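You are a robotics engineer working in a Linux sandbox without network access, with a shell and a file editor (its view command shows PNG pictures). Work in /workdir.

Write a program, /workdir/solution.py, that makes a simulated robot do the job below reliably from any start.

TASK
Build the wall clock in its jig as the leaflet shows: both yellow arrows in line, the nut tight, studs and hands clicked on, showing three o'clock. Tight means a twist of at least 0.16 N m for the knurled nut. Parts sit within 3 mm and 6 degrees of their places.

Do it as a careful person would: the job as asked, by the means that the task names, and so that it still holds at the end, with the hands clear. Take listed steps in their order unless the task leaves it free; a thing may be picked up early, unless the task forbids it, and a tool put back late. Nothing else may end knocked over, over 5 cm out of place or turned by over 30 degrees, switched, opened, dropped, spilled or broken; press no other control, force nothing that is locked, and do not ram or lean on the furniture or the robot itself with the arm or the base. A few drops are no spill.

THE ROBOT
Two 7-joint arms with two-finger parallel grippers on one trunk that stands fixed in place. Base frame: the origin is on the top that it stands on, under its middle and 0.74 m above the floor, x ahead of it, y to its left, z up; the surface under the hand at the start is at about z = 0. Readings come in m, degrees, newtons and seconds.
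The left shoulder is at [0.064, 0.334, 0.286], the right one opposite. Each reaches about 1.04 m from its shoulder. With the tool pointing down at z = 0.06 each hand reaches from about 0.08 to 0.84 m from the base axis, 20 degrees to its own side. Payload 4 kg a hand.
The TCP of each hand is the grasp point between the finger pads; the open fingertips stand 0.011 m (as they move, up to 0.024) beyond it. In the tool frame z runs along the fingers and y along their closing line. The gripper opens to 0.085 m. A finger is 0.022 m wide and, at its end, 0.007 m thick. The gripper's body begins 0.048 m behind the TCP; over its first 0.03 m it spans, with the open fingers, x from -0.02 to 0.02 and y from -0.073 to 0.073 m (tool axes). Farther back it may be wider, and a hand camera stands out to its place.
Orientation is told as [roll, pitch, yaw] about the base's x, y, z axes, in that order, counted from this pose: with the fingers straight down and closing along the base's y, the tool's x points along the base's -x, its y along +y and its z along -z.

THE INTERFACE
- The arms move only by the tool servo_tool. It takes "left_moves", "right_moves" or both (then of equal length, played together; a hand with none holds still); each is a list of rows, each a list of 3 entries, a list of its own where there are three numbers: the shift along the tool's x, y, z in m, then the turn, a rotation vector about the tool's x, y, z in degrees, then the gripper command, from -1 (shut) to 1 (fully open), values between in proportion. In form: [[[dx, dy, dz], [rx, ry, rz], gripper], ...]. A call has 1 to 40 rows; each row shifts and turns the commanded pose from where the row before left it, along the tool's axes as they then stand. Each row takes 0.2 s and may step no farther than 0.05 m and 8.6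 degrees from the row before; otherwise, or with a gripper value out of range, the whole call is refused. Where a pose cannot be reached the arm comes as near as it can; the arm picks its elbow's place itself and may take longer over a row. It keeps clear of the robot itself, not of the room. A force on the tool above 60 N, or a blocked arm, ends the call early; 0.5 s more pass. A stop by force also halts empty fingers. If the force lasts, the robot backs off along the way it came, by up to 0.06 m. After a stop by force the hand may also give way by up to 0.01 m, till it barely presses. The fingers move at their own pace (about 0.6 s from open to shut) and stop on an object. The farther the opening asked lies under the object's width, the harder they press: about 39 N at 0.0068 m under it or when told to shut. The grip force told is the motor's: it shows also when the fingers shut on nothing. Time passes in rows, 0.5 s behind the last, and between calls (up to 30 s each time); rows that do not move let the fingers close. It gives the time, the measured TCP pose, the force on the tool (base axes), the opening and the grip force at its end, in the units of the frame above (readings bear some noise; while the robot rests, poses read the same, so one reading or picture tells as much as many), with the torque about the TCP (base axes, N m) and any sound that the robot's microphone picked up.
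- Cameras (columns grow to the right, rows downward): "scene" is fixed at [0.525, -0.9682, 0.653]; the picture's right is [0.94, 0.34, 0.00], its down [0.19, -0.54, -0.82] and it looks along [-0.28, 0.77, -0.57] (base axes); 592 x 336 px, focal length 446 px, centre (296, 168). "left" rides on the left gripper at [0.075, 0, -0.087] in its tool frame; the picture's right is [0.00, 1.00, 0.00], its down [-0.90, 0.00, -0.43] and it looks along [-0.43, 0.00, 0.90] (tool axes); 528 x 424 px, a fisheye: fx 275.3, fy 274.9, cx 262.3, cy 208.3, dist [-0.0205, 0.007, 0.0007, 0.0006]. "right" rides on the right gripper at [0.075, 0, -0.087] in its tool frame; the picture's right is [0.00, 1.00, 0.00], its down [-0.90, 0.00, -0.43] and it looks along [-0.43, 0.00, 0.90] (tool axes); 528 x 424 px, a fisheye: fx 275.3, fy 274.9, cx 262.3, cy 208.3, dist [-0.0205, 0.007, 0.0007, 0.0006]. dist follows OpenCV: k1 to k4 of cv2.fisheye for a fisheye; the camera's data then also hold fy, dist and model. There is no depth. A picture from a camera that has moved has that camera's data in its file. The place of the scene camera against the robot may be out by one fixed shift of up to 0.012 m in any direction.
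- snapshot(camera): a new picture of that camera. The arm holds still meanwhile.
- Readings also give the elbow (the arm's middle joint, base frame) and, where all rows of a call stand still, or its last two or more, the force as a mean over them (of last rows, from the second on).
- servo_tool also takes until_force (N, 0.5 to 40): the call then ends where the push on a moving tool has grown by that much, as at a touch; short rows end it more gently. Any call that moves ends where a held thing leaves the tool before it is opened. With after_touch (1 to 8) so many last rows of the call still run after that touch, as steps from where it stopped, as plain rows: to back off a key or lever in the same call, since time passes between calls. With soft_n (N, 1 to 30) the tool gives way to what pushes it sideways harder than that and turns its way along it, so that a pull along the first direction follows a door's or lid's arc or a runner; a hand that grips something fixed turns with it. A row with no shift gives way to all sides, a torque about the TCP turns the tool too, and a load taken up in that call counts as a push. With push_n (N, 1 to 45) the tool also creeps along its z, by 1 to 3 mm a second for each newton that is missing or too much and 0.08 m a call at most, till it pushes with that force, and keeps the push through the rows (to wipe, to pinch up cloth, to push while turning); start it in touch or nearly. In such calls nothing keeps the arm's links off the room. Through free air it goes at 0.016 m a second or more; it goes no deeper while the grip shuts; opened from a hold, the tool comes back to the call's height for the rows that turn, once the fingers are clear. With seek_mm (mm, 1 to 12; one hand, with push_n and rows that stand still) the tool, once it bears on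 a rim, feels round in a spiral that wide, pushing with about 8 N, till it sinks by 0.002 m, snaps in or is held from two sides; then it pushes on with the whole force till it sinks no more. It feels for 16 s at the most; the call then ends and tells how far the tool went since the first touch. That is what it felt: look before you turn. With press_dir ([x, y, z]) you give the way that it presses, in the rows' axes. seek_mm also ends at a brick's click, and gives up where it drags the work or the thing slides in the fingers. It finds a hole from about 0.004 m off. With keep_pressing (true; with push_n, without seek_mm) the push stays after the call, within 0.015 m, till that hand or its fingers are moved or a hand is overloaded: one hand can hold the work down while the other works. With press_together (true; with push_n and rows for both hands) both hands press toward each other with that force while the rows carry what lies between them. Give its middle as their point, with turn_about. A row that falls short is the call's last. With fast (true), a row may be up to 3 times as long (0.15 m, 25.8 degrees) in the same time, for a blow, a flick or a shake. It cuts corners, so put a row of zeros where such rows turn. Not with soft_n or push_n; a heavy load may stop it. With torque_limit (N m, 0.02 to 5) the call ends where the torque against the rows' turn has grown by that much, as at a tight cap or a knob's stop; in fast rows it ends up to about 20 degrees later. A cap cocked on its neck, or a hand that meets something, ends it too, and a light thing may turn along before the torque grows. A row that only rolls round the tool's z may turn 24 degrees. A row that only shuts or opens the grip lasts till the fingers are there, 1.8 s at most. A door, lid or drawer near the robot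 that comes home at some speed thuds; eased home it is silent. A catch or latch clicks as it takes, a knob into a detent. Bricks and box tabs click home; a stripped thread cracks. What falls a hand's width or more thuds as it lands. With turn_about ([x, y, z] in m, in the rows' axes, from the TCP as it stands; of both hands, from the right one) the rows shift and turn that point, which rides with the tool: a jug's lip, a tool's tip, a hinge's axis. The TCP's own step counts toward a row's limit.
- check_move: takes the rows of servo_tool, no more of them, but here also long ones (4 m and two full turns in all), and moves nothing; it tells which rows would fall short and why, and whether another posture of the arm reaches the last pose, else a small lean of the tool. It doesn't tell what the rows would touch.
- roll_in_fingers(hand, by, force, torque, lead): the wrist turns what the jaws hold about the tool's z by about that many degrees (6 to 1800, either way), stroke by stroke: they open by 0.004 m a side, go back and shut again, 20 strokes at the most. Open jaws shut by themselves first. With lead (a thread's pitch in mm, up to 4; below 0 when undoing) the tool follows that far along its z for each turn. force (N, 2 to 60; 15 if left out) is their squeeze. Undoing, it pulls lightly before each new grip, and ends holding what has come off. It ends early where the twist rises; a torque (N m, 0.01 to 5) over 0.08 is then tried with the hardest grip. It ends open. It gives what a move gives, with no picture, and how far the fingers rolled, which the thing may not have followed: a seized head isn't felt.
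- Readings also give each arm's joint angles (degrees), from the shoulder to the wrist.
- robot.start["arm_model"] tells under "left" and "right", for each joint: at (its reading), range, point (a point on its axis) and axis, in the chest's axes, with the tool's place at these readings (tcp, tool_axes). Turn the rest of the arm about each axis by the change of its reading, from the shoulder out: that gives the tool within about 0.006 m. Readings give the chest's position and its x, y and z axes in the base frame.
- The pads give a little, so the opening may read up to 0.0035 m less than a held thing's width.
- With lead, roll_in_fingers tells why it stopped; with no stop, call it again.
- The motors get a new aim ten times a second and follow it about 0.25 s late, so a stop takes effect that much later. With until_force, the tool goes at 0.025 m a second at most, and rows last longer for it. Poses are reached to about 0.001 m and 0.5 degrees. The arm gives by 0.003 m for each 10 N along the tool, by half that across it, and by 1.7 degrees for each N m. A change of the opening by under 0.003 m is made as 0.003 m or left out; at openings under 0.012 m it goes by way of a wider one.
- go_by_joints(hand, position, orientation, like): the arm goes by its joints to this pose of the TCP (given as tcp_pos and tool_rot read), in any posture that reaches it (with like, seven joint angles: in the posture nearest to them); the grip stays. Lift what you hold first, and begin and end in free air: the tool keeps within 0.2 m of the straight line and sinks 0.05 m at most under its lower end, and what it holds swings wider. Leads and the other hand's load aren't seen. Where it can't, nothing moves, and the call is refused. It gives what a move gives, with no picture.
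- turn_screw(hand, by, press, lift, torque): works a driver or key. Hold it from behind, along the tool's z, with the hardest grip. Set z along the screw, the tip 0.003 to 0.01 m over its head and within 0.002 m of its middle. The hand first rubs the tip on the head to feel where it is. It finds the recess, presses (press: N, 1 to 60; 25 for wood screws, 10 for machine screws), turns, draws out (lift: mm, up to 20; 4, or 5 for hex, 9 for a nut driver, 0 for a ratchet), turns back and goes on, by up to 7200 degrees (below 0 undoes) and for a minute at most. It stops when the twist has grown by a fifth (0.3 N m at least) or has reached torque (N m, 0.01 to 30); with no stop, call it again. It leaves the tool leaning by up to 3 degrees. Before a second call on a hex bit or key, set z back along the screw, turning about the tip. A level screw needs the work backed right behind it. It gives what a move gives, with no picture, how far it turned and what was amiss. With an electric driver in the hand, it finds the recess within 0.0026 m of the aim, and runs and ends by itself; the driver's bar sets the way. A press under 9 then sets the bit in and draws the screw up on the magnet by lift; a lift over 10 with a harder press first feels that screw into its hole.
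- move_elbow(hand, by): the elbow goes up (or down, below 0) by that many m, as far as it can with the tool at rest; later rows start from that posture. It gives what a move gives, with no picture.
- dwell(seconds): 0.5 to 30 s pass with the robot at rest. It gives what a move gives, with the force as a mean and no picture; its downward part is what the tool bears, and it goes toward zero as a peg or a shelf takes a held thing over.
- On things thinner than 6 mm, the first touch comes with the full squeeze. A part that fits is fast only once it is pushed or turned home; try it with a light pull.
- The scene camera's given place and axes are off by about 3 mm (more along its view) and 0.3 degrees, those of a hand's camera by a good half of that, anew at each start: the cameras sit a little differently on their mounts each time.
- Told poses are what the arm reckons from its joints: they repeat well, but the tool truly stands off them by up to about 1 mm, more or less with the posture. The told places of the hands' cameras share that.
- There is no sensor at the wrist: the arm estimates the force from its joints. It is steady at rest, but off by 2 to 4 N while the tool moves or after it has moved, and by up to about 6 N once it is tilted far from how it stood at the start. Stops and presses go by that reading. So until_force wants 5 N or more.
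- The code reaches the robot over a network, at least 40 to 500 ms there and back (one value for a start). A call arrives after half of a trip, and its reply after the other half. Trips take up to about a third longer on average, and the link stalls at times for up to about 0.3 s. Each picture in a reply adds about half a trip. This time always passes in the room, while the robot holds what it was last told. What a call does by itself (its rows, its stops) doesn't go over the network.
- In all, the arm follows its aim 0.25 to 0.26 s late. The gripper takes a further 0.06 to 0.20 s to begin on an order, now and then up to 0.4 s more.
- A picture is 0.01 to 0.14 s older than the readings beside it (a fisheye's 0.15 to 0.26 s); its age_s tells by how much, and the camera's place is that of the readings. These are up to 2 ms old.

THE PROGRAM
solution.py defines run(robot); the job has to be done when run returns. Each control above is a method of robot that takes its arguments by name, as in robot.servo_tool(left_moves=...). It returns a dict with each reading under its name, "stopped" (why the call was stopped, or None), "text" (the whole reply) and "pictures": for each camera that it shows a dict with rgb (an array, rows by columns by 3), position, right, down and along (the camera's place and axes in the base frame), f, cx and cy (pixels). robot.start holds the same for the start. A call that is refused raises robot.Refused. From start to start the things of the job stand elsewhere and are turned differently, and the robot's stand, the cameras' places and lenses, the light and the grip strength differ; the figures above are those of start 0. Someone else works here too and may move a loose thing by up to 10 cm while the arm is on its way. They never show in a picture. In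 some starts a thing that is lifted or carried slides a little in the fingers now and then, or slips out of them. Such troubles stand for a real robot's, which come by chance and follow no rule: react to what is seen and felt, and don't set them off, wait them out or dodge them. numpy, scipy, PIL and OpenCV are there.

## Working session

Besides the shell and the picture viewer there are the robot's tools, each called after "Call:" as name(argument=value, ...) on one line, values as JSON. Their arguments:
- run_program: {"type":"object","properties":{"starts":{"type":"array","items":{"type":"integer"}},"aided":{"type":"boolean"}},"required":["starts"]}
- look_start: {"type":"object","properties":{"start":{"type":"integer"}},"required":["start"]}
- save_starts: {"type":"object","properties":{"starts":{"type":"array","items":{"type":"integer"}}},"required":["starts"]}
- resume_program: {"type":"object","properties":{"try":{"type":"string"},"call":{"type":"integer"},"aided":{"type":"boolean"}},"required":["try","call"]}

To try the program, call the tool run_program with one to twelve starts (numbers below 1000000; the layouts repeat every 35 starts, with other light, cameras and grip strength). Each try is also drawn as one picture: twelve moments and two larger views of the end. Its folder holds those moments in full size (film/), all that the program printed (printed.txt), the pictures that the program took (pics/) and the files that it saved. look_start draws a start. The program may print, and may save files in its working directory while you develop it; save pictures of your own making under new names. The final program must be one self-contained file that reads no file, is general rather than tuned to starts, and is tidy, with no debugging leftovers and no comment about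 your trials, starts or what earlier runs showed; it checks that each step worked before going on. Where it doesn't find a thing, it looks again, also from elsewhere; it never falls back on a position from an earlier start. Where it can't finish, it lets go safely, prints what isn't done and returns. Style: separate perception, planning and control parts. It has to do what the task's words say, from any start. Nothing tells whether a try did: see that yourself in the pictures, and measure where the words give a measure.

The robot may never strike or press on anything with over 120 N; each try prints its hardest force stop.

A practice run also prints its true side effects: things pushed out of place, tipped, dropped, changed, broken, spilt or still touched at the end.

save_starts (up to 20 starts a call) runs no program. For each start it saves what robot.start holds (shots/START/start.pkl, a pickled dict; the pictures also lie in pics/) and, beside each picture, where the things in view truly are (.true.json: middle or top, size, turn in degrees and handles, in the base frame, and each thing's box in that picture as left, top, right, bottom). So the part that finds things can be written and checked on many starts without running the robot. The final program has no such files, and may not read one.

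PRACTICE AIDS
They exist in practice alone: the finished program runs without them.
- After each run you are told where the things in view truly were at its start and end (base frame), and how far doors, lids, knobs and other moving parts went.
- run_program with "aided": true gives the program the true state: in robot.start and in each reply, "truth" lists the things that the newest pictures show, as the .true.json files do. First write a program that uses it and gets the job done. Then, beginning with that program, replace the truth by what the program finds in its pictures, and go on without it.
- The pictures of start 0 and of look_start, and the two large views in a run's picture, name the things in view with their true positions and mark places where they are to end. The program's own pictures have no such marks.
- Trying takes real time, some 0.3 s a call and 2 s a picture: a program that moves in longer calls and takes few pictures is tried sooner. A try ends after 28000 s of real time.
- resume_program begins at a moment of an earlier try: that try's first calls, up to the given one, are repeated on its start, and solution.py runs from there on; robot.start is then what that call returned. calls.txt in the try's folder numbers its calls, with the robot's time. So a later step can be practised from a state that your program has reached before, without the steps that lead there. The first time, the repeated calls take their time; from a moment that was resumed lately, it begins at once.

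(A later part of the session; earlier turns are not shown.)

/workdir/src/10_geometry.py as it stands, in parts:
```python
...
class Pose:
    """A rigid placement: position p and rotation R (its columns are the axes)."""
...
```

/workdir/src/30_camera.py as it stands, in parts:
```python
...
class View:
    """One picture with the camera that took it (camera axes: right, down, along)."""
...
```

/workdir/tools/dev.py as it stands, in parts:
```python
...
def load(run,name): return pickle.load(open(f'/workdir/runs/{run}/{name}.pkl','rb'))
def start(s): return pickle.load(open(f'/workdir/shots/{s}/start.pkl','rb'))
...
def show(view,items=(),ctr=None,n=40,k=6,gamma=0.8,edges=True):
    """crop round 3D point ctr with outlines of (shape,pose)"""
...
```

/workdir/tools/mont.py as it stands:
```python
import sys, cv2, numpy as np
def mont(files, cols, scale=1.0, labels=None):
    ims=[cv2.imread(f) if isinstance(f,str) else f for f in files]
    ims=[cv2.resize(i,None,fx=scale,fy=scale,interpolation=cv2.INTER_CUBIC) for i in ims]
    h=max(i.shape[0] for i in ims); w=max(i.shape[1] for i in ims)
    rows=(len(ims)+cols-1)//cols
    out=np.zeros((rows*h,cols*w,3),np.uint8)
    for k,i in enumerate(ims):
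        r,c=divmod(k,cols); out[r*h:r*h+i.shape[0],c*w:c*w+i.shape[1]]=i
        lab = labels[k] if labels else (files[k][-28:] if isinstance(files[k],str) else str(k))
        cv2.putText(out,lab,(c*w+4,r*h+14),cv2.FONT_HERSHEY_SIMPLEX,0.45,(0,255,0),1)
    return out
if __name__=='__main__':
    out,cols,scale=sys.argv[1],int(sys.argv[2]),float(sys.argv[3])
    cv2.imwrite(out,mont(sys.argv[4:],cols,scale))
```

Call:
run_program(starts=[1,3,6,7,9,12,15,18,20,21,23,31], aided=true)

```text
start 1: the program ran to its end; ended at 179 s after 94 calls; force stops 0; side effects: none; picture: runs/021_start1/film.png
truly, at the start (base frame, m): clock movement middle [0.103, -0.088, 0.026], turned 122.0 degrees; rubber washer middle [0.356, -0.302, 0.019], turned -45.0 degrees; poured disc middle [0.214, 0.066, 0.057], turned -20.0 degrees; steel washer middle [0.392, -0.339, 0.019], turned -45.0 degrees; knurled nut middle [0.449, -0.366, 0.012], turned 39.0 degrees; hour hand middle [0.409, -0.293, 0.022], turned -45.0 degrees; minute hand middle [0.43, -0.272, 0.019], turned -136.0 degrees; gold hour stud middle [0.573, -0.337, 0.008], turned -54.0 degrees; white hour stud middle [0.465, -0.502, 0.006], turned -140.0 degrees; white hour stud middle [0.439, -0.069, 0.006], turned -3.0 degrees; gold hour stud middle [0.588, -0.376, 0.008], turned -129.0 degrees; white hour stud middle [0.323, -0.365, 0.006], turned 33.0 degrees; white hour stud middle [0.265, -0.417, 0.006], turned -58.0 degrees; gold hour stud middle [0.274, -0.244, 0.008], turned 27.0 degrees; white hour stud middle [0.402, -0.21, 0.008], turned 11.0 degrees; white hour stud middle [0.352, 0.012, 0.006], turned -167.0 degrees
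truly, at the end (base frame, m): clock movement middle [0.103, -0.088, 0.026], turned 122.0 degrees; rubber washer middle [0.356, -0.302, 0.019], turned -45.0 degrees; poured disc middle [0.214, 0.066, 0.057], turned -20.0 degrees; steel washer middle [0.392, -0.339, 0.019], turned -45.0 degrees; knurled nut middle [0.449, -0.366, 0.012], turned 39.0 degrees; hour hand middle [0.409, -0.293, 0.022], turned -45.0 degrees; minute hand middle [0.43, -0.272, 0.019], turned -136.0 degrees; gold hour stud middle [0.573, -0.337, 0.008], turned -54.0 degrees; white hour stud middle [0.465, -0.502, 0.006], turned -140.0 degrees; white hour stud middle [0.439, -0.069, 0.006], turned -3.0 degrees; gold hour stud middle [0.588, -0.376, 0.008], turned -129.0 degrees; white hour stud middle [0.323, -0.365, 0.006], turned 33.0 degrees; white hour stud middle [0.265, -0.417, 0.006], turned -58.0 degrees; gold hour stud middle [0.274, -0.244, 0.008], turned 27.0 degrees; white hour stud middle [0.402, -0.21, 0.008], turned 11.0 degrees; white hour stud middle [0.352, 0.012, 0.006], turned -167.0 degrees

start 3: the program ran to its end; ended at 0 s after 0 calls; force stops 0; side effects: none; picture: runs/021_start3/film.png
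truly, at the start (base frame, m): clock movement middle [0.141, -0.153, 0.026], turned -87.0 degrees; rubber washer middle [0.32, -0.267, 0.019], turned -45.0 degrees; poured disc middle [0.179, 0.101, 0.057], turned -20.0 degrees; steel washer middle [0.368, -0.315, 0.014], turned -42.0 degrees; knurled nut middle [0.413, -0.327, 0.012], turned 45.0 degrees; hour hand middle [0.374, -0.258, 0.022], turned -45.0 degrees; minute hand middle [0.425, -0.243, 0.028], turned -140.0 degrees; gold hour stud middle [0.492, -0.379, 0.008], turned 12.0 degrees; white hour stud middle [0.657, -0.107, 0.006], turned -175.0 degrees; white hour stud middle [0.603, -0.244, 0.006], turned 138.0 degrees; gold hour stud middle [0.322, -0.356, 0.008], turned 150.0 degrees; white hour stud middle [0.534, -0.265, 0.006], turned -17.0 degrees; white hour stud middle [0.225, -0.206, 0.006], turned -120.0 degrees; gold hour stud middle [0.221, -0.273, 0.008], turned 90.0 degrees; white hour stud middle [0.62, -0.125, 0.006], turned 167.0 degrees; white hour stud middle [0.597, -0.189, 0.006], turned -78.0 degrees
truly, at the end (base frame, m): clock movement middle [0.141, -0.153, 0.026], turned -87.0 degrees; rubber washer middle [0.32, -0.267, 0.019], turned -45.0 degrees; poured disc middle [0.179, 0.101, 0.057], turned -20.0 degrees; steel washer middle [0.368, -0.315, 0.014], turned -42.0 degrees; knurled nut middle [0.413, -0.327, 0.012], turned 45.0 degrees; hour hand middle [0.374, -0.258, 0.022], turned -45.0 degrees; minute hand middle [0.425, -0.243, 0.028], turned -140.0 degrees; gold hour stud middle [0.492, -0.379, 0.008], turned 12.0 degrees; white hour stud middle [0.657, -0.107, 0.006], turned -175.0 degrees; white hour stud middle [0.603, -0.244, 0.006], turned 138.0 degrees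; gold hour stud middle [0.322, -0.356, 0.008], turned 150.0 degrees; white hour stud middle [0.534, -0.265, 0.006], turned -17.0 degrees; white hour stud middle [0.225, -0.206, 0.006], turned -120.0 degrees; gold hour stud middle [0.221, -0.273, 0.008], turned 90.0 degrees; white hour stud middle [0.62, -0.125, 0.006], turned 167.0 degrees; white hour stud middle [0.597, -0.189, 0.006], turned -78.0 degrees
setback there is no free way for the left arm

start 6: the program ran to its end; ended at 0 s after 0 calls; force stops 0; side effects: none; picture: runs/021_start6/film.png
truly, at the start (base frame, m): clock movement middle [0.123, -0.13, 0.026], turned -103.0 degrees; rubber washer middle [0.356, -0.302, 0.019], turned -45.0 degrees; poured disc middle [0.214, 0.066, 0.057], turned -20.0 degrees; steel washer middle [0.392, -0.339, 0.019], turned -45.0 degrees; knurled nut middle [0.444, -0.36, 0.012], turned 40.0 degrees; hour hand middle [0.409, -0.293, 0.022], turned -45.0 degrees; minute hand middle [0.452, -0.26, 0.02], turned 135.0 degrees; gold hour stud middle [0.539, -0.103, 0.008], turned -174.0 degrees; white hour stud middle [0.407, -0.191, 0.006], turned -36.0 degrees; white hour stud middle [0.495, -0.251, 0.013], turned 152.0 degrees; gold hour stud middle [0.247, -0.395, 0.008], turned -100.0 degrees; white hour stud middle [0.393, -0.109, 0.012], turned 46.0 degrees; white hour stud middle [0.257, -0.271, 0.006], turned -154.0 degrees; gold hour stud middle [0.298, -0.351, 0.008], turned -124.0 degrees; white hour stud middle [0.656, -0.282, 0.006], turned -55.0 degrees; white hour stud middle [0.229, -0.038, 0.006], turned -112.0 degrees
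truly, at the end (base frame, m): clock movement middle [0.123, -0.13, 0.026], turned -103.0 degrees; rubber washer middle [0.356, -0.302, 0.019], turned -45.0 degrees; poured disc middle [0.214, 0.066, 0.057], turned -20.0 degrees; steel washer middle [0.392, -0.339, 0.019], turned -45.0 degrees; knurled nut middle [0.444, -0.36, 0.012], turned 40.0 degrees; hour hand middle [0.409, -0.293, 0.022], turned -45.0 degrees; minute hand middle [0.452, -0.26, 0.02], turned 135.0 degrees; gold hour stud middle [0.539, -0.103, 0.008], turned -174.0 degrees; white hour stud middle [0.407, -0.191, 0.006], turned -36.0 degrees; white hour stud middle [0.495, -0.251, 0.013], turned 152.0 degrees; gold hour stud middle [0.247, -0.395, 0.008], turned -100.0 degrees; white hour stud middle [0.393, -0.109, 0.012], turned 46.0 degrees; white hour stud middle [0.257, -0.271, 0.006], turned -154.0 degrees; gold hour stud middle [0.298, -0.351, 0.008], turned -124.0 degrees; white hour stud middle [0.656, -0.282, 0.006], turned -55.0 degrees; white hour stud middle [0.229, -0.038, 0.006], turned -112.0 degrees
setback there is no free way for the left arm

start 7: the program ran to its end; ended at 144 s after 93 calls; force stops 0; side effects: none; picture: runs/021_start7/film.png
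truly, at the start (base frame, m): clock movement middle [0.131, -0.164, 0.026], turned -50.0 degrees; rubber washer middle [0.356, -0.302, 0.019], turned -45.0 degrees; poured disc middle [0.214, 0.066, 0.057], turned -20.0 degrees; steel washer middle [0.392, -0.339, 0.019], turned -45.0 degrees; knurled nut middle [0.438, -0.362, 0.017], turned 47.0 degrees; hour hand middle [0.409, -0.293, 0.022], turned -45.0 degrees; minute hand middle [0.441, -0.26, 0.022], turned -130.0 degrees; gold hour stud middle [0.375, 0.019, 0.008], turned -165.0 degrees; white hour stud middle [0.296, -0.343, 0.006], turned -7.0 degrees; white hour stud middle [0.446, -0.071, 0.006], turned 92.0 degrees; gold hour stud middle [0.307, -0.003, 0.008], turned -26.0 degrees; white hour stud middle [0.233, -0.404, 0.006], turned -133.0 degrees; white hour stud middle [0.211, -0.195, 0.006], turned 47.0 degrees; gold hour stud middle [0.621, -0.279, 0.008], turned 94.0 degrees; white hour stud middle [0.395, -0.181, 0.012], turned 69.0 degrees; white hour stud middle [0.499, -0.385, 0.006], turned -29.0 degrees
truly, at the end (base frame, m): clock movement middle [0.131, -0.164, 0.026], turned -50.0 degrees; rubber washer middle [0.356, -0.302, 0.019], turned -45.0 degrees; poured disc middle [0.214, 0.066, 0.057], turned -20.0 degrees; steel washer middle [0.392, -0.339, 0.019], turned -45.0 degrees; knurled nut middle [0.438, -0.362, 0.017], turned 47.0 degrees; hour hand middle [0.409, -0.293, 0.022], turned -45.0 degrees; minute hand middle [0.441, -0.26, 0.022], turned -130.0 degrees; gold hour stud middle [0.375, 0.019, 0.008], turned -165.0 degrees; white hour stud middle [0.296, -0.343, 0.006], turned -7.0 degrees; white hour stud middle [0.446, -0.071, 0.006], turned 92.0 degrees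; gold hour stud middle [0.307, -0.003, 0.008], turned -26.0 degrees; white hour stud middle [0.233, -0.404, 0.006], turned -133.0 degrees; white hour stud middle [0.211, -0.195, 0.006], turned 47.0 degrees; gold hour stud middle [0.621, -0.279, 0.008], turned 94.0 degrees; white hour stud middle [0.395, -0.181, 0.012], turned 69.0 degrees; white hour stud middle [0.499, -0.385, 0.006], turned -29.0 degrees

start 9: the program ran to its end; ended at 173 s after 98 calls; force stops 0; side effects: none; picture: runs/021_start9/film.png
truly, at the start (base frame, m): clock movement middle [0.086, 0.234, 0.026], turned 2.0 degrees; rubber washer middle [0.138, 0.035, 0.019], turned -90.0 degrees; poured disc middle [0.298, 0.395, 0.057], turned -65.0 degrees; steel washer middle [0.138, -0.017, 0.019], turned -90.0 degrees; knurled nut middle [0.163, -0.062, 0.012], turned -13.0 degrees; hour hand middle [0.182, 0.003, 0.022], turned -90.0 degrees; minute hand middle [0.239, -0.021, 0.012], turned -176.0 degrees; gold hour stud middle [0.405, 0.251, 0.008], turned 74.0 degrees; white hour stud middle [0.411, -0.091, 0.006], turned -166.0 degrees; white hour stud middle [0.107, 0.135, 0.006], turned -81.0 degrees; gold hour stud middle [0.485, -0.063, 0.008], turned 118.0 degrees; white hour stud middle [0.102, 0.102, 0.006], turned 26.0 degrees; white hour stud middle [0.149, 0.084, 0.006], turned 34.0 degrees; gold hour stud middle [0.201, -0.201, 0.008], turned 110.0 degrees; white hour stud middle [0.396, 0.155, 0.006], turned -55.0 degrees; white hour stud middle [0.017, 0.237, 0.006], turned -87.0 degrees
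truly, at the end (base frame, m): clock movement middle [0.086, 0.234, 0.026], turned 2.0 degrees; rubber washer middle [0.138, 0.035, 0.019], turned -90.0 degrees; poured disc middle [0.298, 0.395, 0.057], turned -65.0 degrees; steel washer middle [0.138, -0.017, 0.019], turned -90.0 degrees; knurled nut middle [0.163, -0.062, 0.012], turned -13.0 degrees; hour hand middle [0.182, 0.003, 0.022], turned -90.0 degrees; minute hand middle [0.239, -0.021, 0.012], turned -176.0 degrees; gold hour stud middle [0.405, 0.251, 0.008], turned 74.0 degrees; white hour stud middle [0.411, -0.091, 0.006], turned -166.0 degrees; white hour stud middle [0.107, 0.135, 0.006], turned -81.0 degrees; gold hour stud middle [0.485, -0.063, 0.008], turned 118.0 degrees; white hour stud middle [0.102, 0.102, 0.006], turned 26.0 degrees; white hour stud middle [0.149, 0.084, 0.006], turned 34.0 degrees; gold hour stud middle [0.201, -0.201, 0.008], turned 110.0 degrees; white hour stud middle [0.396, 0.155, 0.006], turned -55.0 degrees; white hour stud middle [0.017, 0.237, 0.006], turned -87.0 degrees

start 12: the program ran to its end; ended at 184 s after 99 calls; force stops 0; side effects: none; picture: runs/021_start12/film.png
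truly, at the start (base frame, m): clock movement middle [0.094, -0.193, 0.026], turned -27.0 degrees; rubber washer middle [0.32, -0.267, 0.019], turned -45.0 degrees; poured disc middle [0.179, 0.101, 0.057], turned -20.0 degrees; steel washer middle [0.357, -0.303, 0.019], turned -45.0 degrees; knurled nut middle [0.409, -0.317, 0.012], turned 52.0 degrees; hour hand middle [0.374, -0.258, 0.022], turned -45.0 degrees; minute hand middle [0.416, -0.25, 0.027], turned -139.0 degrees; gold hour stud middle [0.469, -0.317, 0.009], turned -134.0 degrees; white hour stud middle [0.29, -0.199, 0.008], turned -74.0 degrees; white hour stud middle [0.514, -0.36, 0.006], turned 91.0 degrees; gold hour stud middle [0.529, -0.104, 0.008], turned -39.0 degrees; white hour stud middle [0.134, -0.067, 0.006], turned 33.0 degrees; white hour stud middle [0.369, 0.035, 0.006], turned -18.0 degrees; gold hour stud middle [0.656, -0.204, 0.008], turned 134.0 degrees; white hour stud middle [0.325, 0.029, 0.006], turned 179.0 degrees; white hour stud middle [0.336, -0.141, 0.012], turned -43.0 degrees
truly, at the end (base frame, m): clock movement middle [0.094, -0.193, 0.026], turned -27.0 degrees; rubber washer middle [0.32, -0.267, 0.019], turned -45.0 degrees; poured disc middle [0.179, 0.101, 0.057], turned -20.0 degrees; steel washer middle [0.357, -0.303, 0.019], turned -45.0 degrees; knurled nut middle [0.409, -0.317, 0.012], turned 52.0 degrees; hour hand middle [0.374, -0.258, 0.022], turned -45.0 degrees; minute hand middle [0.416, -0.25, 0.027], turned -139.0 degrees; gold hour stud middle [0.469, -0.317, 0.009], turned -134.0 degrees; white hour stud middle [0.29, -0.199, 0.008], turned -74.0 degrees; white hour stud middle [0.514, -0.36, 0.006], turned 91.0 degrees; gold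 hour stud middle [0.529, -0.104, 0.008], turned -39.0 degrees; white hour stud middle [0.134, -0.067, 0.006], turned 33.0 degrees; white hour stud middle [0.369, 0.035, 0.006], turned -18.0 degrees; gold hour stud middle [0.656, -0.204, 0.008], turned 134.0 degrees; white hour stud middle [0.325, 0.029, 0.006], turned 179.0 degrees; white hour stud middle [0.336, -0.141, 0.012], turned -43.0 degrees

start 15: the program ran to its end; ended at 144 s after 94 calls; force stops 0; side effects: none; picture: runs/021_start15/film.png
truly, at the start (base frame, m): clock movement middle [0.132, -0.15, 0.026], turned 45.0 degrees; rubber washer middle [0.356, -0.302, 0.019], turned -45.0 degrees; poured disc middle [0.214, 0.066, 0.057], turned -20.0 degrees; steel washer middle [0.391, -0.339, 0.019], turned -43.0 degrees; knurled nut middle [0.454, -0.357, 0.012], turned 42.0 degrees; hour hand middle [0.425, -0.294, 0.021], turned -45.0 degrees; minute hand middle [0.455, -0.262, 0.02], turned -139.0 degrees; gold hour stud middle [0.697, -0.275, 0.008], turned -67.0 degrees; white hour stud middle [0.172, -0.219, 0.006], turned -3.0 degrees; white hour stud middle [0.364, -0.485, 0.006], turned 139.0 degrees; gold hour stud middle [0.25, -0.366, 0.008], turned -33.0 degrees; white hour stud middle [0.627, -0.167, 0.006], turned -45.0 degrees; white hour stud middle [0.405, 0.009, 0.006], turned 12.0 degrees; gold hour stud middle [0.493, -0.399, 0.008], turned -60.0 degrees; white hour stud middle [0.56, -0.373, 0.006], turned -16.0 degrees; white hour stud middle [0.44, -0.041, 0.006], turned -2.0 degrees
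truly, at the end (base frame, m): clock movement middle [0.132, -0.15, 0.026], turned 45.0 degrees; rubber washer middle [0.356, -0.302, 0.019], turned -45.0 degrees; poured disc middle [0.214, 0.066, 0.057], turned -20.0 degrees; steel washer middle [0.391, -0.339, 0.019], turned -43.0 degrees; knurled nut middle [0.454, -0.357, 0.012], turned 42.0 degrees; hour hand middle [0.425, -0.294, 0.021], turned -45.0 degrees; minute hand middle [0.455, -0.262, 0.02], turned -139.0 degrees; gold hour stud middle [0.697, -0.275, 0.008], turned -67.0 degrees; white hour stud middle [0.172, -0.219, 0.006], turned -3.0 degrees; white hour stud middle [0.364, -0.485, 0.006], turned 139.0 degrees; gold hour stud middle [0.25, -0.366, 0.008], turned -33.0 degrees; white hour stud middle [0.627, -0.167, 0.006], turned -45.0 degrees; white hour stud middle [0.405, 0.009, 0.006], turned 12.0 degrees; gold hour stud middle [0.493, -0.399, 0.008], turned -60.0 degrees; white hour stud middle [0.56, -0.373, 0.006], turned -16.0 degrees; white hour stud middle [0.44, -0.041, 0.006], turned -2.0 degrees

start 18: the program ran to its end; ended at 146 s after 98 calls; force stops 0; side effects: none; picture: runs/021_start18/film.png
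truly, at the start (base frame, m): clock movement middle [0.109, -0.174, 0.026], turned -179.0 degrees; rubber washer middle [0.356, -0.302, 0.019], turned -45.0 degrees; poured disc middle [0.214, 0.066, 0.057], turned -20.0 degrees; steel washer middle [0.392, -0.339, 0.019], turned -45.0 degrees; knurled nut middle [0.437, -0.359, 0.017], turned 46.0 degrees; hour hand middle [0.423, -0.297, 0.021], turned -46.0 degrees; minute hand middle [0.444, -0.272, 0.022], turned -135.0 degrees; gold hour stud middle [0.702, -0.246, 0.008], turned 144.0 degrees; white hour stud middle [0.47, -0.427, 0.006], turned -8.0 degrees; white hour stud middle [0.663, -0.157, 0.006], turned 135.0 degrees; gold hour stud middle [0.241, -0.186, 0.007], turned -63.0 degrees; white hour stud middle [0.482, -0.074, 0.006], turned -67.0 degrees; white hour stud middle [0.45, -0.029, 0.006], turned 24.0 degrees; gold hour stud middle [0.624, -0.379, 0.008], turned -122.0 degrees; white hour stud middle [0.255, -0.257, 0.006], turned 175.0 degrees; white hour stud middle [0.168, -0.102, 0.006], turned 155.0 degrees
truly, at the end (base frame, m): clock movement middle [0.109, -0.174, 0.026], turned -179.0 degrees; rubber washer middle [0.356, -0.302, 0.019], turned -45.0 degrees; poured disc middle [0.214, 0.066, 0.057], turned -20.0 degrees; steel washer middle [0.392, -0.339, 0.019], turned -45.0 degrees; knurled nut middle [0.437, -0.359, 0.017], turned 46.0 degrees; hour hand middle [0.423, -0.297, 0.021], turned -46.0 degrees; minute hand middle [0.444, -0.272, 0.022], turned -135.0 degrees; gold hour stud middle [0.702, -0.246, 0.008], turned 144.0 degrees; white hour stud middle [0.47, -0.427, 0.006], turned -8.0 degrees; white hour stud middle [0.663, -0.157, 0.006], turned 135.0 degrees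; gold hour stud middle [0.241, -0.186, 0.007], turned -63.0 degrees; white hour stud middle [0.482, -0.074, 0.006], turned -67.0 degrees; white hour stud middle [0.45, -0.029, 0.006], turned 24.0 degrees; gold hour stud middle [0.624, -0.379, 0.008], turned -122.0 degrees; white hour stud middle [0.255, -0.257, 0.006], turned 175.0 degrees; white hour stud middle [0.168, -0.102, 0.006], turned 155.0 degrees

start 20: the program ran to its end; ended at 142 s after 94 calls; force stops 0; side effects: none; picture: runs/021_start20/film.png
truly, at the start (base frame, m): clock movement middle [0.115, -0.205, 0.026], turned 168.0 degrees; rubber washer middle [0.356, -0.302, 0.019], turned -45.0 degrees; poured disc middle [0.214, 0.066, 0.057], turned -20.0 degrees; steel washer middle [0.392, -0.339, 0.019], turned -45.0 degrees; knurled nut middle [0.475, -0.343, 0.012], turned 42.0 degrees; hour hand middle [0.418, -0.283, 0.02], turned -43.0 degrees; minute hand middle [0.458, -0.256, 0.013], turned -37.0 degrees; gold hour stud middle [0.539, -0.1, 0.008], turned -36.0 degrees; white hour stud middle [0.389, 0.047, 0.006], turned 83.0 degrees; white hour stud middle [0.284, -0.369, 0.006], turned 37.0 degrees; gold hour stud middle [0.445, 0.006, 0.008], turned 139.0 degrees; white hour stud middle [0.183, -0.14, 0.006], turned -137.0 degrees; white hour stud middle [0.219, -0.249, 0.006], turned 46.0 degrees; gold hour stud middle [0.28, -0.289, 0.008], turned 65.0 degrees; white hour stud middle [0.32, 0.007, 0.006], turned 145.0 degrees; white hour stud middle [0.462, -0.477, 0.006], turned -127.0 degrees
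truly, at the end (base frame, m): clock movement middle [0.115, -0.205, 0.026], turned 168.0 degrees; rubber washer middle [0.356, -0.302, 0.019], turned -45.0 degrees; poured disc middle [0.214, 0.066, 0.057], turned -20.0 degrees; steel washer middle [0.392, -0.339, 0.019], turned -45.0 degrees; knurled nut middle [0.475, -0.343, 0.012], turned 42.0 degrees; hour hand middle [0.418, -0.283, 0.02], turned -43.0 degrees; minute hand middle [0.458, -0.256, 0.013], turned -37.0 degrees; gold hour stud middle [0.539, -0.1, 0.008], turned -36.0 degrees; white hour stud middle [0.389, 0.047, 0.006], turned 83.0 degrees; white hour stud middle [0.284, -0.369, 0.006], turned 37.0 degrees; gold hour stud middle [0.445, 0.006, 0.008], turned 139.0 degrees; white hour stud middle [0.183, -0.14, 0.006], turned -137.0 degrees; white hour stud middle [0.219, -0.249, 0.006], turned 46.0 degrees; gold hour stud middle [0.28, -0.289, 0.008], turned 65.0 degrees; white hour stud middle [0.32, 0.007, 0.006], turned 145.0 degrees; white hour stud middle [0.462, -0.477, 0.006], turned -127.0 degrees

start 21: the program ran to its end; ended at 192 s after 100 calls; force stops 0; side effects: none; picture: runs/021_start21/film.png
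truly, at the start (base frame, m): clock movement middle [-0.005, 0.126, 0.026], turned 127.0 degrees; rubber washer middle [0.138, 0.035, 0.019], turned -90.0 degrees; poured disc middle [0.298, 0.395, 0.057], turned -65.0 degrees; steel washer middle [0.138, -0.017, 0.019], turned -90.0 degrees; knurled nut middle [0.183, -0.076, 0.012], turned -10.0 degrees; hour hand middle [0.182, 0.003, 0.022], turned -90.0 degrees; minute hand middle [0.229, -0.022, 0.028], turned 175.0 degrees; gold hour stud middle [0.421, 0.166, 0.008], turned 117.0 degrees; white hour stud middle [0.439, -0.15, 0.006], turned 30.0 degrees; white hour stud middle [0.412, -0.031, 0.006], turned -31.0 degrees; gold hour stud middle [0.16, -0.149, 0.008], turned 84.0 degrees; white hour stud middle [0.372, 0.138, 0.006], turned -162.0 degrees; white hour stud middle [0.344, 0.276, 0.006], turned 4.0 degrees; gold hour stud middle [0.165, 0.318, 0.008], turned 83.0 degrees; white hour stud middle [0.403, 0.066, 0.006], turned -173.0 degrees; white hour stud middle [0.23, 0.241, 0.012], turned -4.0 degrees
truly, at the end (base frame, m): clock movement middle [-0.005, 0.126, 0.026], turned 127.0 degrees; rubber washer middle [0.138, 0.035, 0.019], turned -90.0 degrees; poured disc middle [0.298, 0.395, 0.057], turned -65.0 degrees; steel washer middle [0.138, -0.017, 0.019], turned -90.0 degrees; knurled nut middle [0.183, -0.076, 0.012], turned -10.0 degrees; hour hand middle [0.182, 0.003, 0.022], turned -90.0 degrees; minute hand middle [0.229, -0.022, 0.028], turned 175.0 degrees; gold hour stud middle [0.421, 0.166, 0.008], turned 117.0 degrees; white hour stud middle [0.412, -0.031, 0.006], turned -31.0 degrees; gold hour stud middle [0.16, -0.149, 0.008], turned 84.0 degrees; white hour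 stud middle [0.372, 0.138, 0.006], turned -162.0 degrees; white hour stud middle [0.403, 0.066, 0.006], turned -173.0 degrees; gold hour stud middle [0.352, -0.144, 0.008], turned 153.0 degrees; white hour stud middle [0.248, 0.114, 0.012], turned -23.0 degrees; white hour stud middle [0.28, -0.119, 0.006], turned 164.0 degrees

start 23: the program ran to its end; ended at 159 s after 94 calls; force stops 0; side effects: none; picture: runs/021_start23/film.png
truly, at the start (base frame, m): clock movement middle [0.091, -0.2, 0.026], turned 30.0 degrees; rubber washer middle [0.356, -0.302, 0.019], turned -45.0 degrees; poured disc middle [0.214, 0.066, 0.057], turned -20.0 degrees; steel washer middle [0.392, -0.339, 0.019], turned -45.0 degrees; knurled nut middle [0.444, -0.356, 0.012], turned 48.0 degrees; hour hand middle [0.409, -0.293, 0.022], turned -45.0 degrees; minute hand middle [0.461, -0.265, 0.012], turned -127.0 degrees; gold hour stud middle [0.247, -0.235, 0.008], turned 165.0 degrees; white hour stud middle [0.463, -0.033, 0.006], turned -130.0 degrees; white hour stud middle [0.229, -0.173, 0.008], turned 177.0 degrees; gold hour stud middle [0.37, -0.173, 0.014], turned -135.0 degrees; white hour stud middle [0.207, -0.302, 0.006], turned 117.0 degrees; white hour stud middle [0.573, -0.39, 0.006], turned 178.0 degrees; gold hour stud middle [0.351, -0.003, 0.008], turned 125.0 degrees; white hour stud middle [0.147, -0.103, 0.006], turned 88.0 degrees; white hour stud middle [0.252, -0.082, 0.012], turned -161.0 degrees
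truly, at the end (base frame, m): clock movement middle [0.091, -0.2, 0.026], turned 30.0 degrees; rubber washer middle [0.356, -0.302, 0.019], turned -45.0 degrees; poured disc middle [0.214, 0.066, 0.057], turned -20.0 degrees; steel washer middle [0.392, -0.339, 0.019], turned -45.0 degrees; knurled nut middle [0.444, -0.356, 0.012], turned 48.0 degrees; hour hand middle [0.409, -0.293, 0.022], turned -45.0 degrees; minute hand middle [0.461, -0.265, 0.012], turned -127.0 degrees; gold hour stud middle [0.247, -0.235, 0.008], turned 165.0 degrees; white hour stud middle [0.463, -0.033, 0.006], turned -130.0 degrees; white hour stud middle [0.229, -0.173, 0.008], turned 177.0 degrees; gold hour stud middle [0.37, -0.173, 0.014], turned -135.0 degrees; white hour stud middle [0.207, -0.302, 0.006], turned 117.0 degrees; white hour stud middle [0.573, -0.39, 0.006], turned 178.0 degrees; gold hour stud middle [0.351, -0.003, 0.008], turned 125.0 degrees; white hour stud middle [0.147, -0.103, 0.006], turned 88.0 degrees; white hour stud middle [0.252, -0.082, 0.012], turned -161.0 degrees

start 31: the program ran to its end; ended at 0 s after 0 calls; force stops 0; side effects: none; picture: runs/021_start31/film.png
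truly, at the start (base frame, m): clock movement middle [0.152, -0.233, 0.026], turned 28.0 degrees; rubber washer middle [0.356, -0.302, 0.019], turned -45.0 degrees; poured disc middle [0.214, 0.066, 0.057], turned -20.0 degrees; steel washer middle [0.392, -0.339, 0.019], turned -45.0 degrees; knurled nut middle [0.429, -0.376, 0.022], turned 45.0 degrees; hour hand middle [0.409, -0.293, 0.022], turned -45.0 degrees; minute hand middle [0.448, -0.289, 0.026], turned -135.0 degrees; gold hour stud middle [0.394, -0.465, 0.008], turned -83.0 degrees; white hour stud middle [0.271, -0.326, 0.006], turned -156.0 degrees; white hour stud middle [0.275, -0.413, 0.006], turned -34.0 degrees; gold hour stud middle [0.458, -0.023, 0.008], turned -47.0 degrees; white hour stud middle [0.216, -0.373, 0.006], turned 105.0 degrees; white hour stud middle [0.219, -0.202, 0.006], turned -118.0 degrees; gold hour stud middle [0.27, -0.167, 0.014], turned 10.0 degrees; white hour stud middle [0.602, -0.293, 0.006], turned 165.0 degrees; white hour stud middle [0.457, -0.344, 0.016], turned -179.0 degrees
truly, at the end (base frame, m): clock movement middle [0.152, -0.233, 0.026], turned 28.0 degrees; rubber washer middle [0.356, -0.302, 0.019], turned -45.0 degrees; poured disc middle [0.214, 0.066, 0.057], turned -20.0 degrees; steel washer middle [0.392, -0.339, 0.019], turned -45.0 degrees; knurled nut middle [0.429, -0.376, 0.022], turned 45.0 degrees; hour hand middle [0.409, -0.293, 0.022], turned -45.0 degrees; minute hand middle [0.448, -0.289, 0.026], turned -135.0 degrees; gold hour stud middle [0.394, -0.465, 0.008], turned -83.0 degrees; white hour stud middle [0.271, -0.326, 0.006], turned -156.0 degrees; white hour stud middle [0.275, -0.413, 0.006], turned -34.0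 degrees; gold hour stud middle [0.458, -0.023, 0.008], turned -47.0 degrees; white hour stud middle [0.216, -0.373, 0.006], turned 105.0 degrees; white hour stud middle [0.219, -0.202, 0.006], turned -118.0 degrees; gold hour stud middle [0.27, -0.167, 0.014], turned 10.0 degrees; white hour stud middle [0.602, -0.293, 0.006], turned 165.0 degrees; white hour stud middle [0.457, -0.344, 0.016], turned -179.0 degrees
setback there is no free way for the left arm
```

```bash
cd /workdir; grep -h SETBACK runs/021_*/log.txt | cut -c1-150; grep -h '^cal' runs/021_*/log.txt; cat >> tools/dev.py <<'E'
def recview(run,name):
    d=load(run,name); pic=dict(d['pic']); pic['rgb']=cv2.imdecode(pic.pop('png'),-1)
    v=View(pic,Pose(*d['cam']),Pose(*d['tool']),d['opening']); v.raw=pic['rgb']; v.truth=d['truth']; v.name=name; v.hand=d['hand']; return v
E
python3 - <<'E'
exec(open('/workdir/tools/dev.py').read())
print(sorted(round(min(start(s)['left_tcp_pos'][2],start(s)['right_tcp_pos'][2]),3) for s in range(35)))
for s in (3,6,31): print(start(s)['left_tcp_pos'],start(s)['right_tcp_pos'],start(s)['left_joint angles'])
ims=[]
for r in ('021_start9','021_start12'):
    ix=load(r,'index')['index']
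    ims+=[show(recview(r,e['views'][0]),k=1) for e in ix if e['kind'] in('overview','survey')]
cv2.imwrite('v/a.png',mont(ims,4,0.85))
E
```

```text
SETBACK survey -0.2 0.05 the left arm didn't get through: out of reach
SETBACK there is no free way for the left arm Traceback (most recent call last):
SETBACK there is no free way for the left arm Traceback (most recent call last):
SETBACK there is no free way for the left arm Traceback (most recent call last):
SETBACK survey -0.2 0.05 the left arm didn't get through: out of reach
cal left [ 73.11  -0.23 -86.86] [ 323.72 -128.73   -0.  ] 44.84897600866343
cal right [ 74.79  -1.85 -87.51] [ 324.11 -128.61    0.  ] 45.15094060106939
cal left [ 73.32  -0.65 -82.55] [288.6  -93.24   0.  ] 45.23193658995175
cal right [ 74.34  -0.03 -87.  ] [288.29 -93.09   0.  ] 44.97328605386106
cal left [ 76.26   0.11 -89.74] [ 323.66 -128.84   -0.  ] 44.976693251527344
cal right [ 74.29  -0.39 -87.03] [ 324.92 -128.54    0.  ] 44.95538448001637
cal left [ 75.32   1.57 -86.04] [ 324.13 -129.43    0.  ] 45.102956652019564
cal right [ 74.29   0.56 -85.53] [ 323.86 -128.67    0.  ] 45.02540234411622
cal left [ 76.44   0.14 -88.64] [ 324.05 -129.78   -0.  ] 44.64074565575491
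cal right [ 77.25  -0.01 -92.47] [ 323.09 -128.69   -0.  ] 44.97605085672544
cal right [ 74.55  -1.59 -89.4 ] [237.62 179.53  -0.  ] 0.004572858206050978
cal left [ 74.54   1.02 -86.02] [238.21 179.75   0.  ] -0.1159408034377701
cal left [ 73.77  -0.81 -89.75] [ 323.73 -128.76   -0.  ] 45.238126587238696
cal right [ 75.68   2.2  -87.15] [ 323.16 -128.65    0.  ] 45.19246727352905
cal left [ 75.22  -0.49 -90.82] [ 323.88 -128.32   -0.  ] 45.03084557553884
cal right [ 75.66   1.44 -87.01] [ 323.46 -128.46    0.  ] 45.06942747067313
cal right [ 76.08   0.25 -91.37] [237.35 179.6   -0.  ] 0.19693555398343807
cal left [ 73.25  -0.17 -85.27] [238.32 179.84   0.  ] 0.2030598978677964
[0.258, 0.262, 0.263, 0.264, 0.273, 0.274, 0.276, 0.278, 0.281, 0.284, 0.285, 0.288, 0.289, 0.29, 0.294, 0.303, 0.304, 0.307, 0.309, 0.31, 0.31, 0.313, 0.315, 0.318, 0.327, 0.329, 0.332, 0.333, 0.345, 0.346, 0.347, 0.349, 0.351, 0.352, 0.362]
[0.5786, 0.04, 0.2582] [0.3652, -0.2791, 0.3573] [18.7, 44.3, -25.4, 53.0, 17.5, 85.8, 141.1]
[0.5433, -0.0044, 0.2802] [0.4201, -0.6304, 0.274] [27.2, 41.9, -17.9, 51.8, 11.8, 87.8, 138.9]
[0.5366, -0.0865, 0.2783] [0.4166, -0.5055, 0.338] [42.0, 49.2, 3.3, 35.7, -2.5, 95.0, 139.9]
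```

View /workdir/v/a.png

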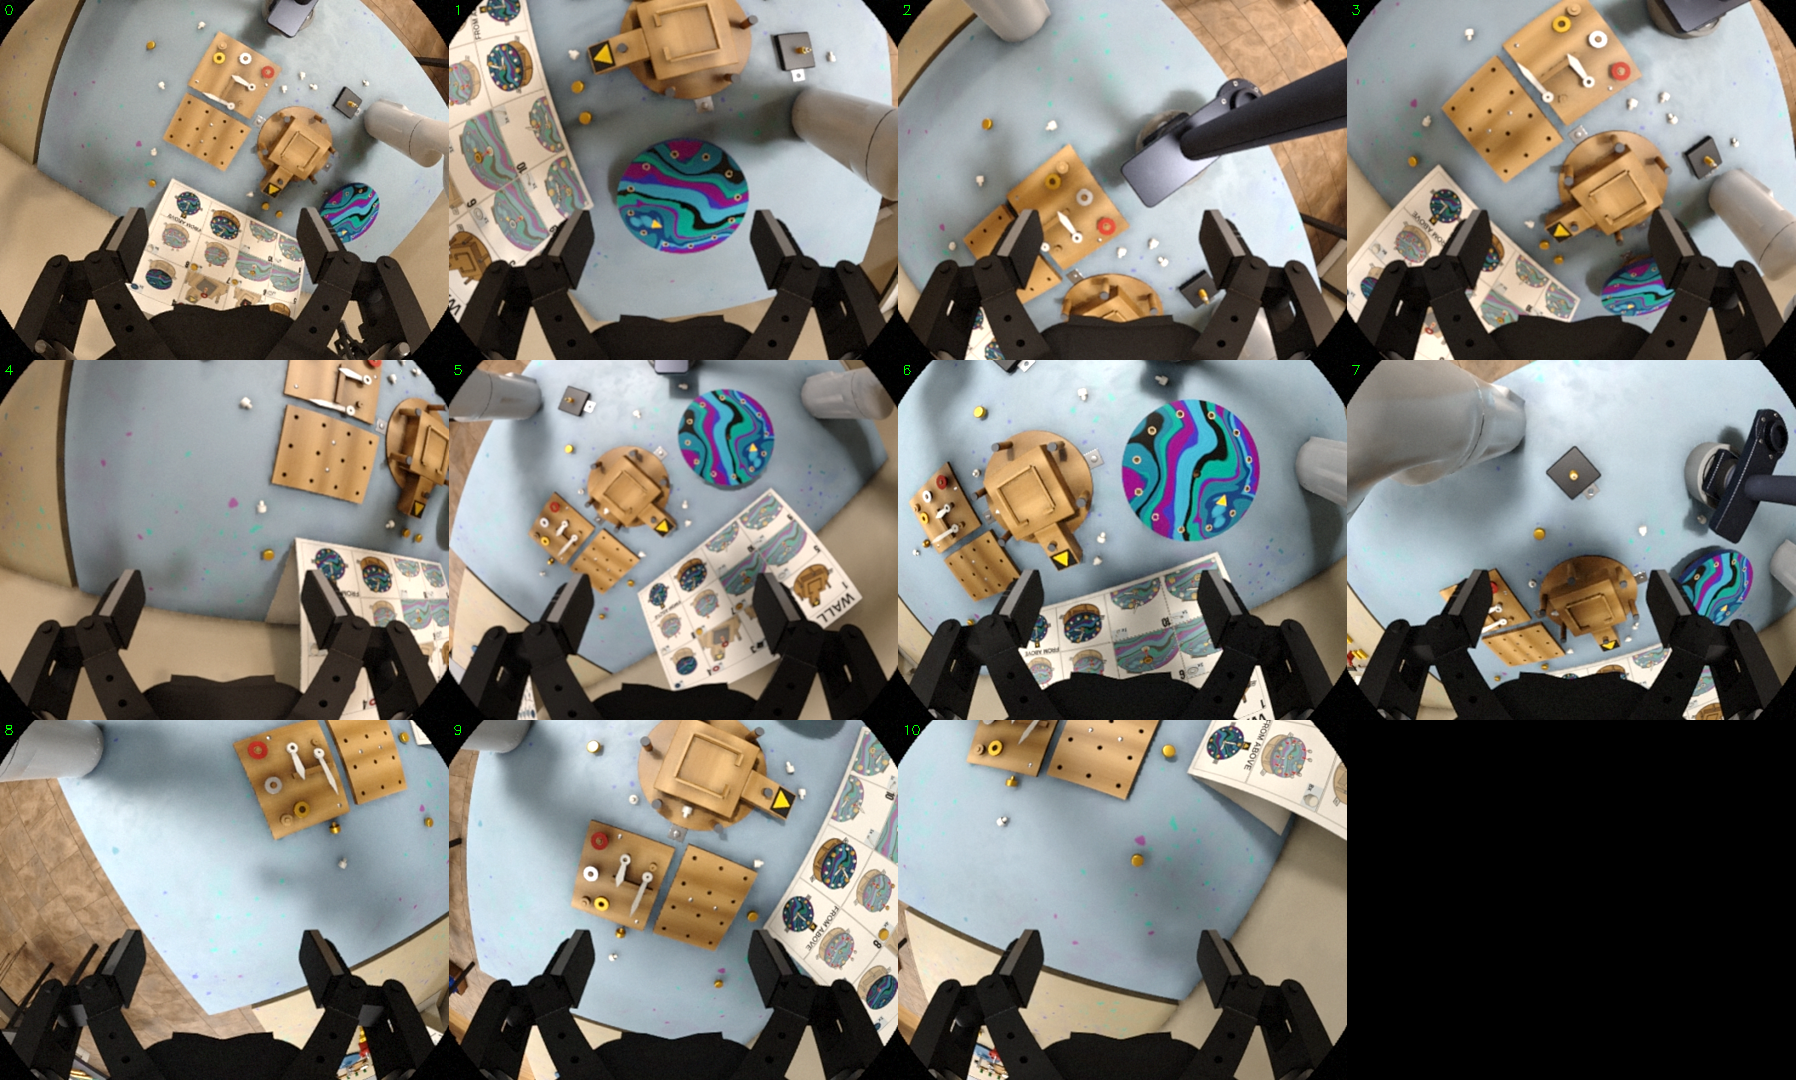

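```bash
cd /workdir; for r in 9 21; do grep -B5 -A2 'SETBACK survey' runs/021_start$r/log.txt | cut -c1-420; done; python3 - <<'E'
exec(open('/workdir/tools/dev.py').read())
ims=[];lab=[]
for r in ('021_start1','021_start7','021_start12','021_start20','021_start23'):
    ix=load(r,'index')['index']
    for e in ix:
        if e['kind']=='close' and e['thing']['name'] not in('poured disc','clock movement'):
            v=recview(r,e['views'][0]); ims.append(show(v,ctr=e['thing']['centre'],n=32,k=2)); lab.append(r[9:]+' '+e['thing']['name'][:5]+' %d'%e['thing']['tilt'])
cv2.imwrite('v/a.png',mont(ims,14,1,lab))
E
```

```text
cal left [ 73.25  -0.17 -85.27] [238.32 179.84   0.  ] 0.2030598978677964
  #19 servo_tool {} t=57.0 l n=8 p=[288.7 298.8 243.6] r=[0.0, 0.2, 75.3] F=[0.2, -1.1, -1.4] w=0.0851 q=[ 18  -6  10 125   1  61  96] 
  #20 snapshot {'camera': 'left'} t=None 
  #21 servo_tool {} t=59.3 l n=10 p=[169.8 265.1 243.6] r=[-0.2, -0.3, 53.9] F=[-0.7, 0.6, 0.4] w=0.0851 q=[ 31 -23   0 135   0  67  95] 
     TEXT left hand out of reach, approached as far as the arm can: row 6 (row 6: the arm would meet the robot's body; short by 0.007 m and 1.0 degrees)
SETBACK survey -0.2 0.05 the left arm didn't get through: out of reach
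  #22 servo_tool {} t=62.3 l n=11 p=[ 87.3  -4.  230.2] r=[0.4, 20.1, 54.1] F=[-0.3, -0.9, -0.8] w=0.0851 q=[ 45   2 -25 124 -22  45  71] 
  #23 snapshot {'camera': 'left'} t=None 
cal left [ 74.54   1.02 -86.02] [238.21 179.75   0.  ] -0.1159408034377701
  #20 servo_tool {} t=65.1 l n=14 p=[291.9 299.3 243.7] r=[0.0, 0.0, 160.1] F=[-1.0, -0.6, -0.9] w=0.0853 q=[ 27  -6  18 125   2  61  10] 
  #21 snapshot {'camera': 'left'} t=None 
  #22 servo_tool {} t=70.7 l n=10 p=[ 80.1 239.3 243.1] r=[-0.2, -0.1, 122.7] F=[-1.2, -1.4, -0.8] w=0.0853 q=[ 91 -30   6 138   3  72 -29] 
     TEXT left hand out of reach, approached as far as the arm can: row 9 (row 9: the arm would meet the robot's body; short by 0.01 m and 2.0 degrees)
SETBACK survey -0.2 0.05 the left arm didn't get through: out of reach
  #23 go_by_joints {} t=74.4 l n=0 p=[ 52.1 132.5 515.4] r=[6.2, 9.2, 123.2] F=[-1.1, 1.6, -0.7] w=0.0853 q=[ 86 -20  -3  84  -1 105 -32] 
  #24 go_by_joints {} t=77.2 l n=0 p=[ 44.2 -78.6 282.6] r=[0.2, 0.0, 122.8] F=[-0.3, 0.6, 0.8] w=0.0853 q=[ 90  15  -2  93   0  71 -35] 
```

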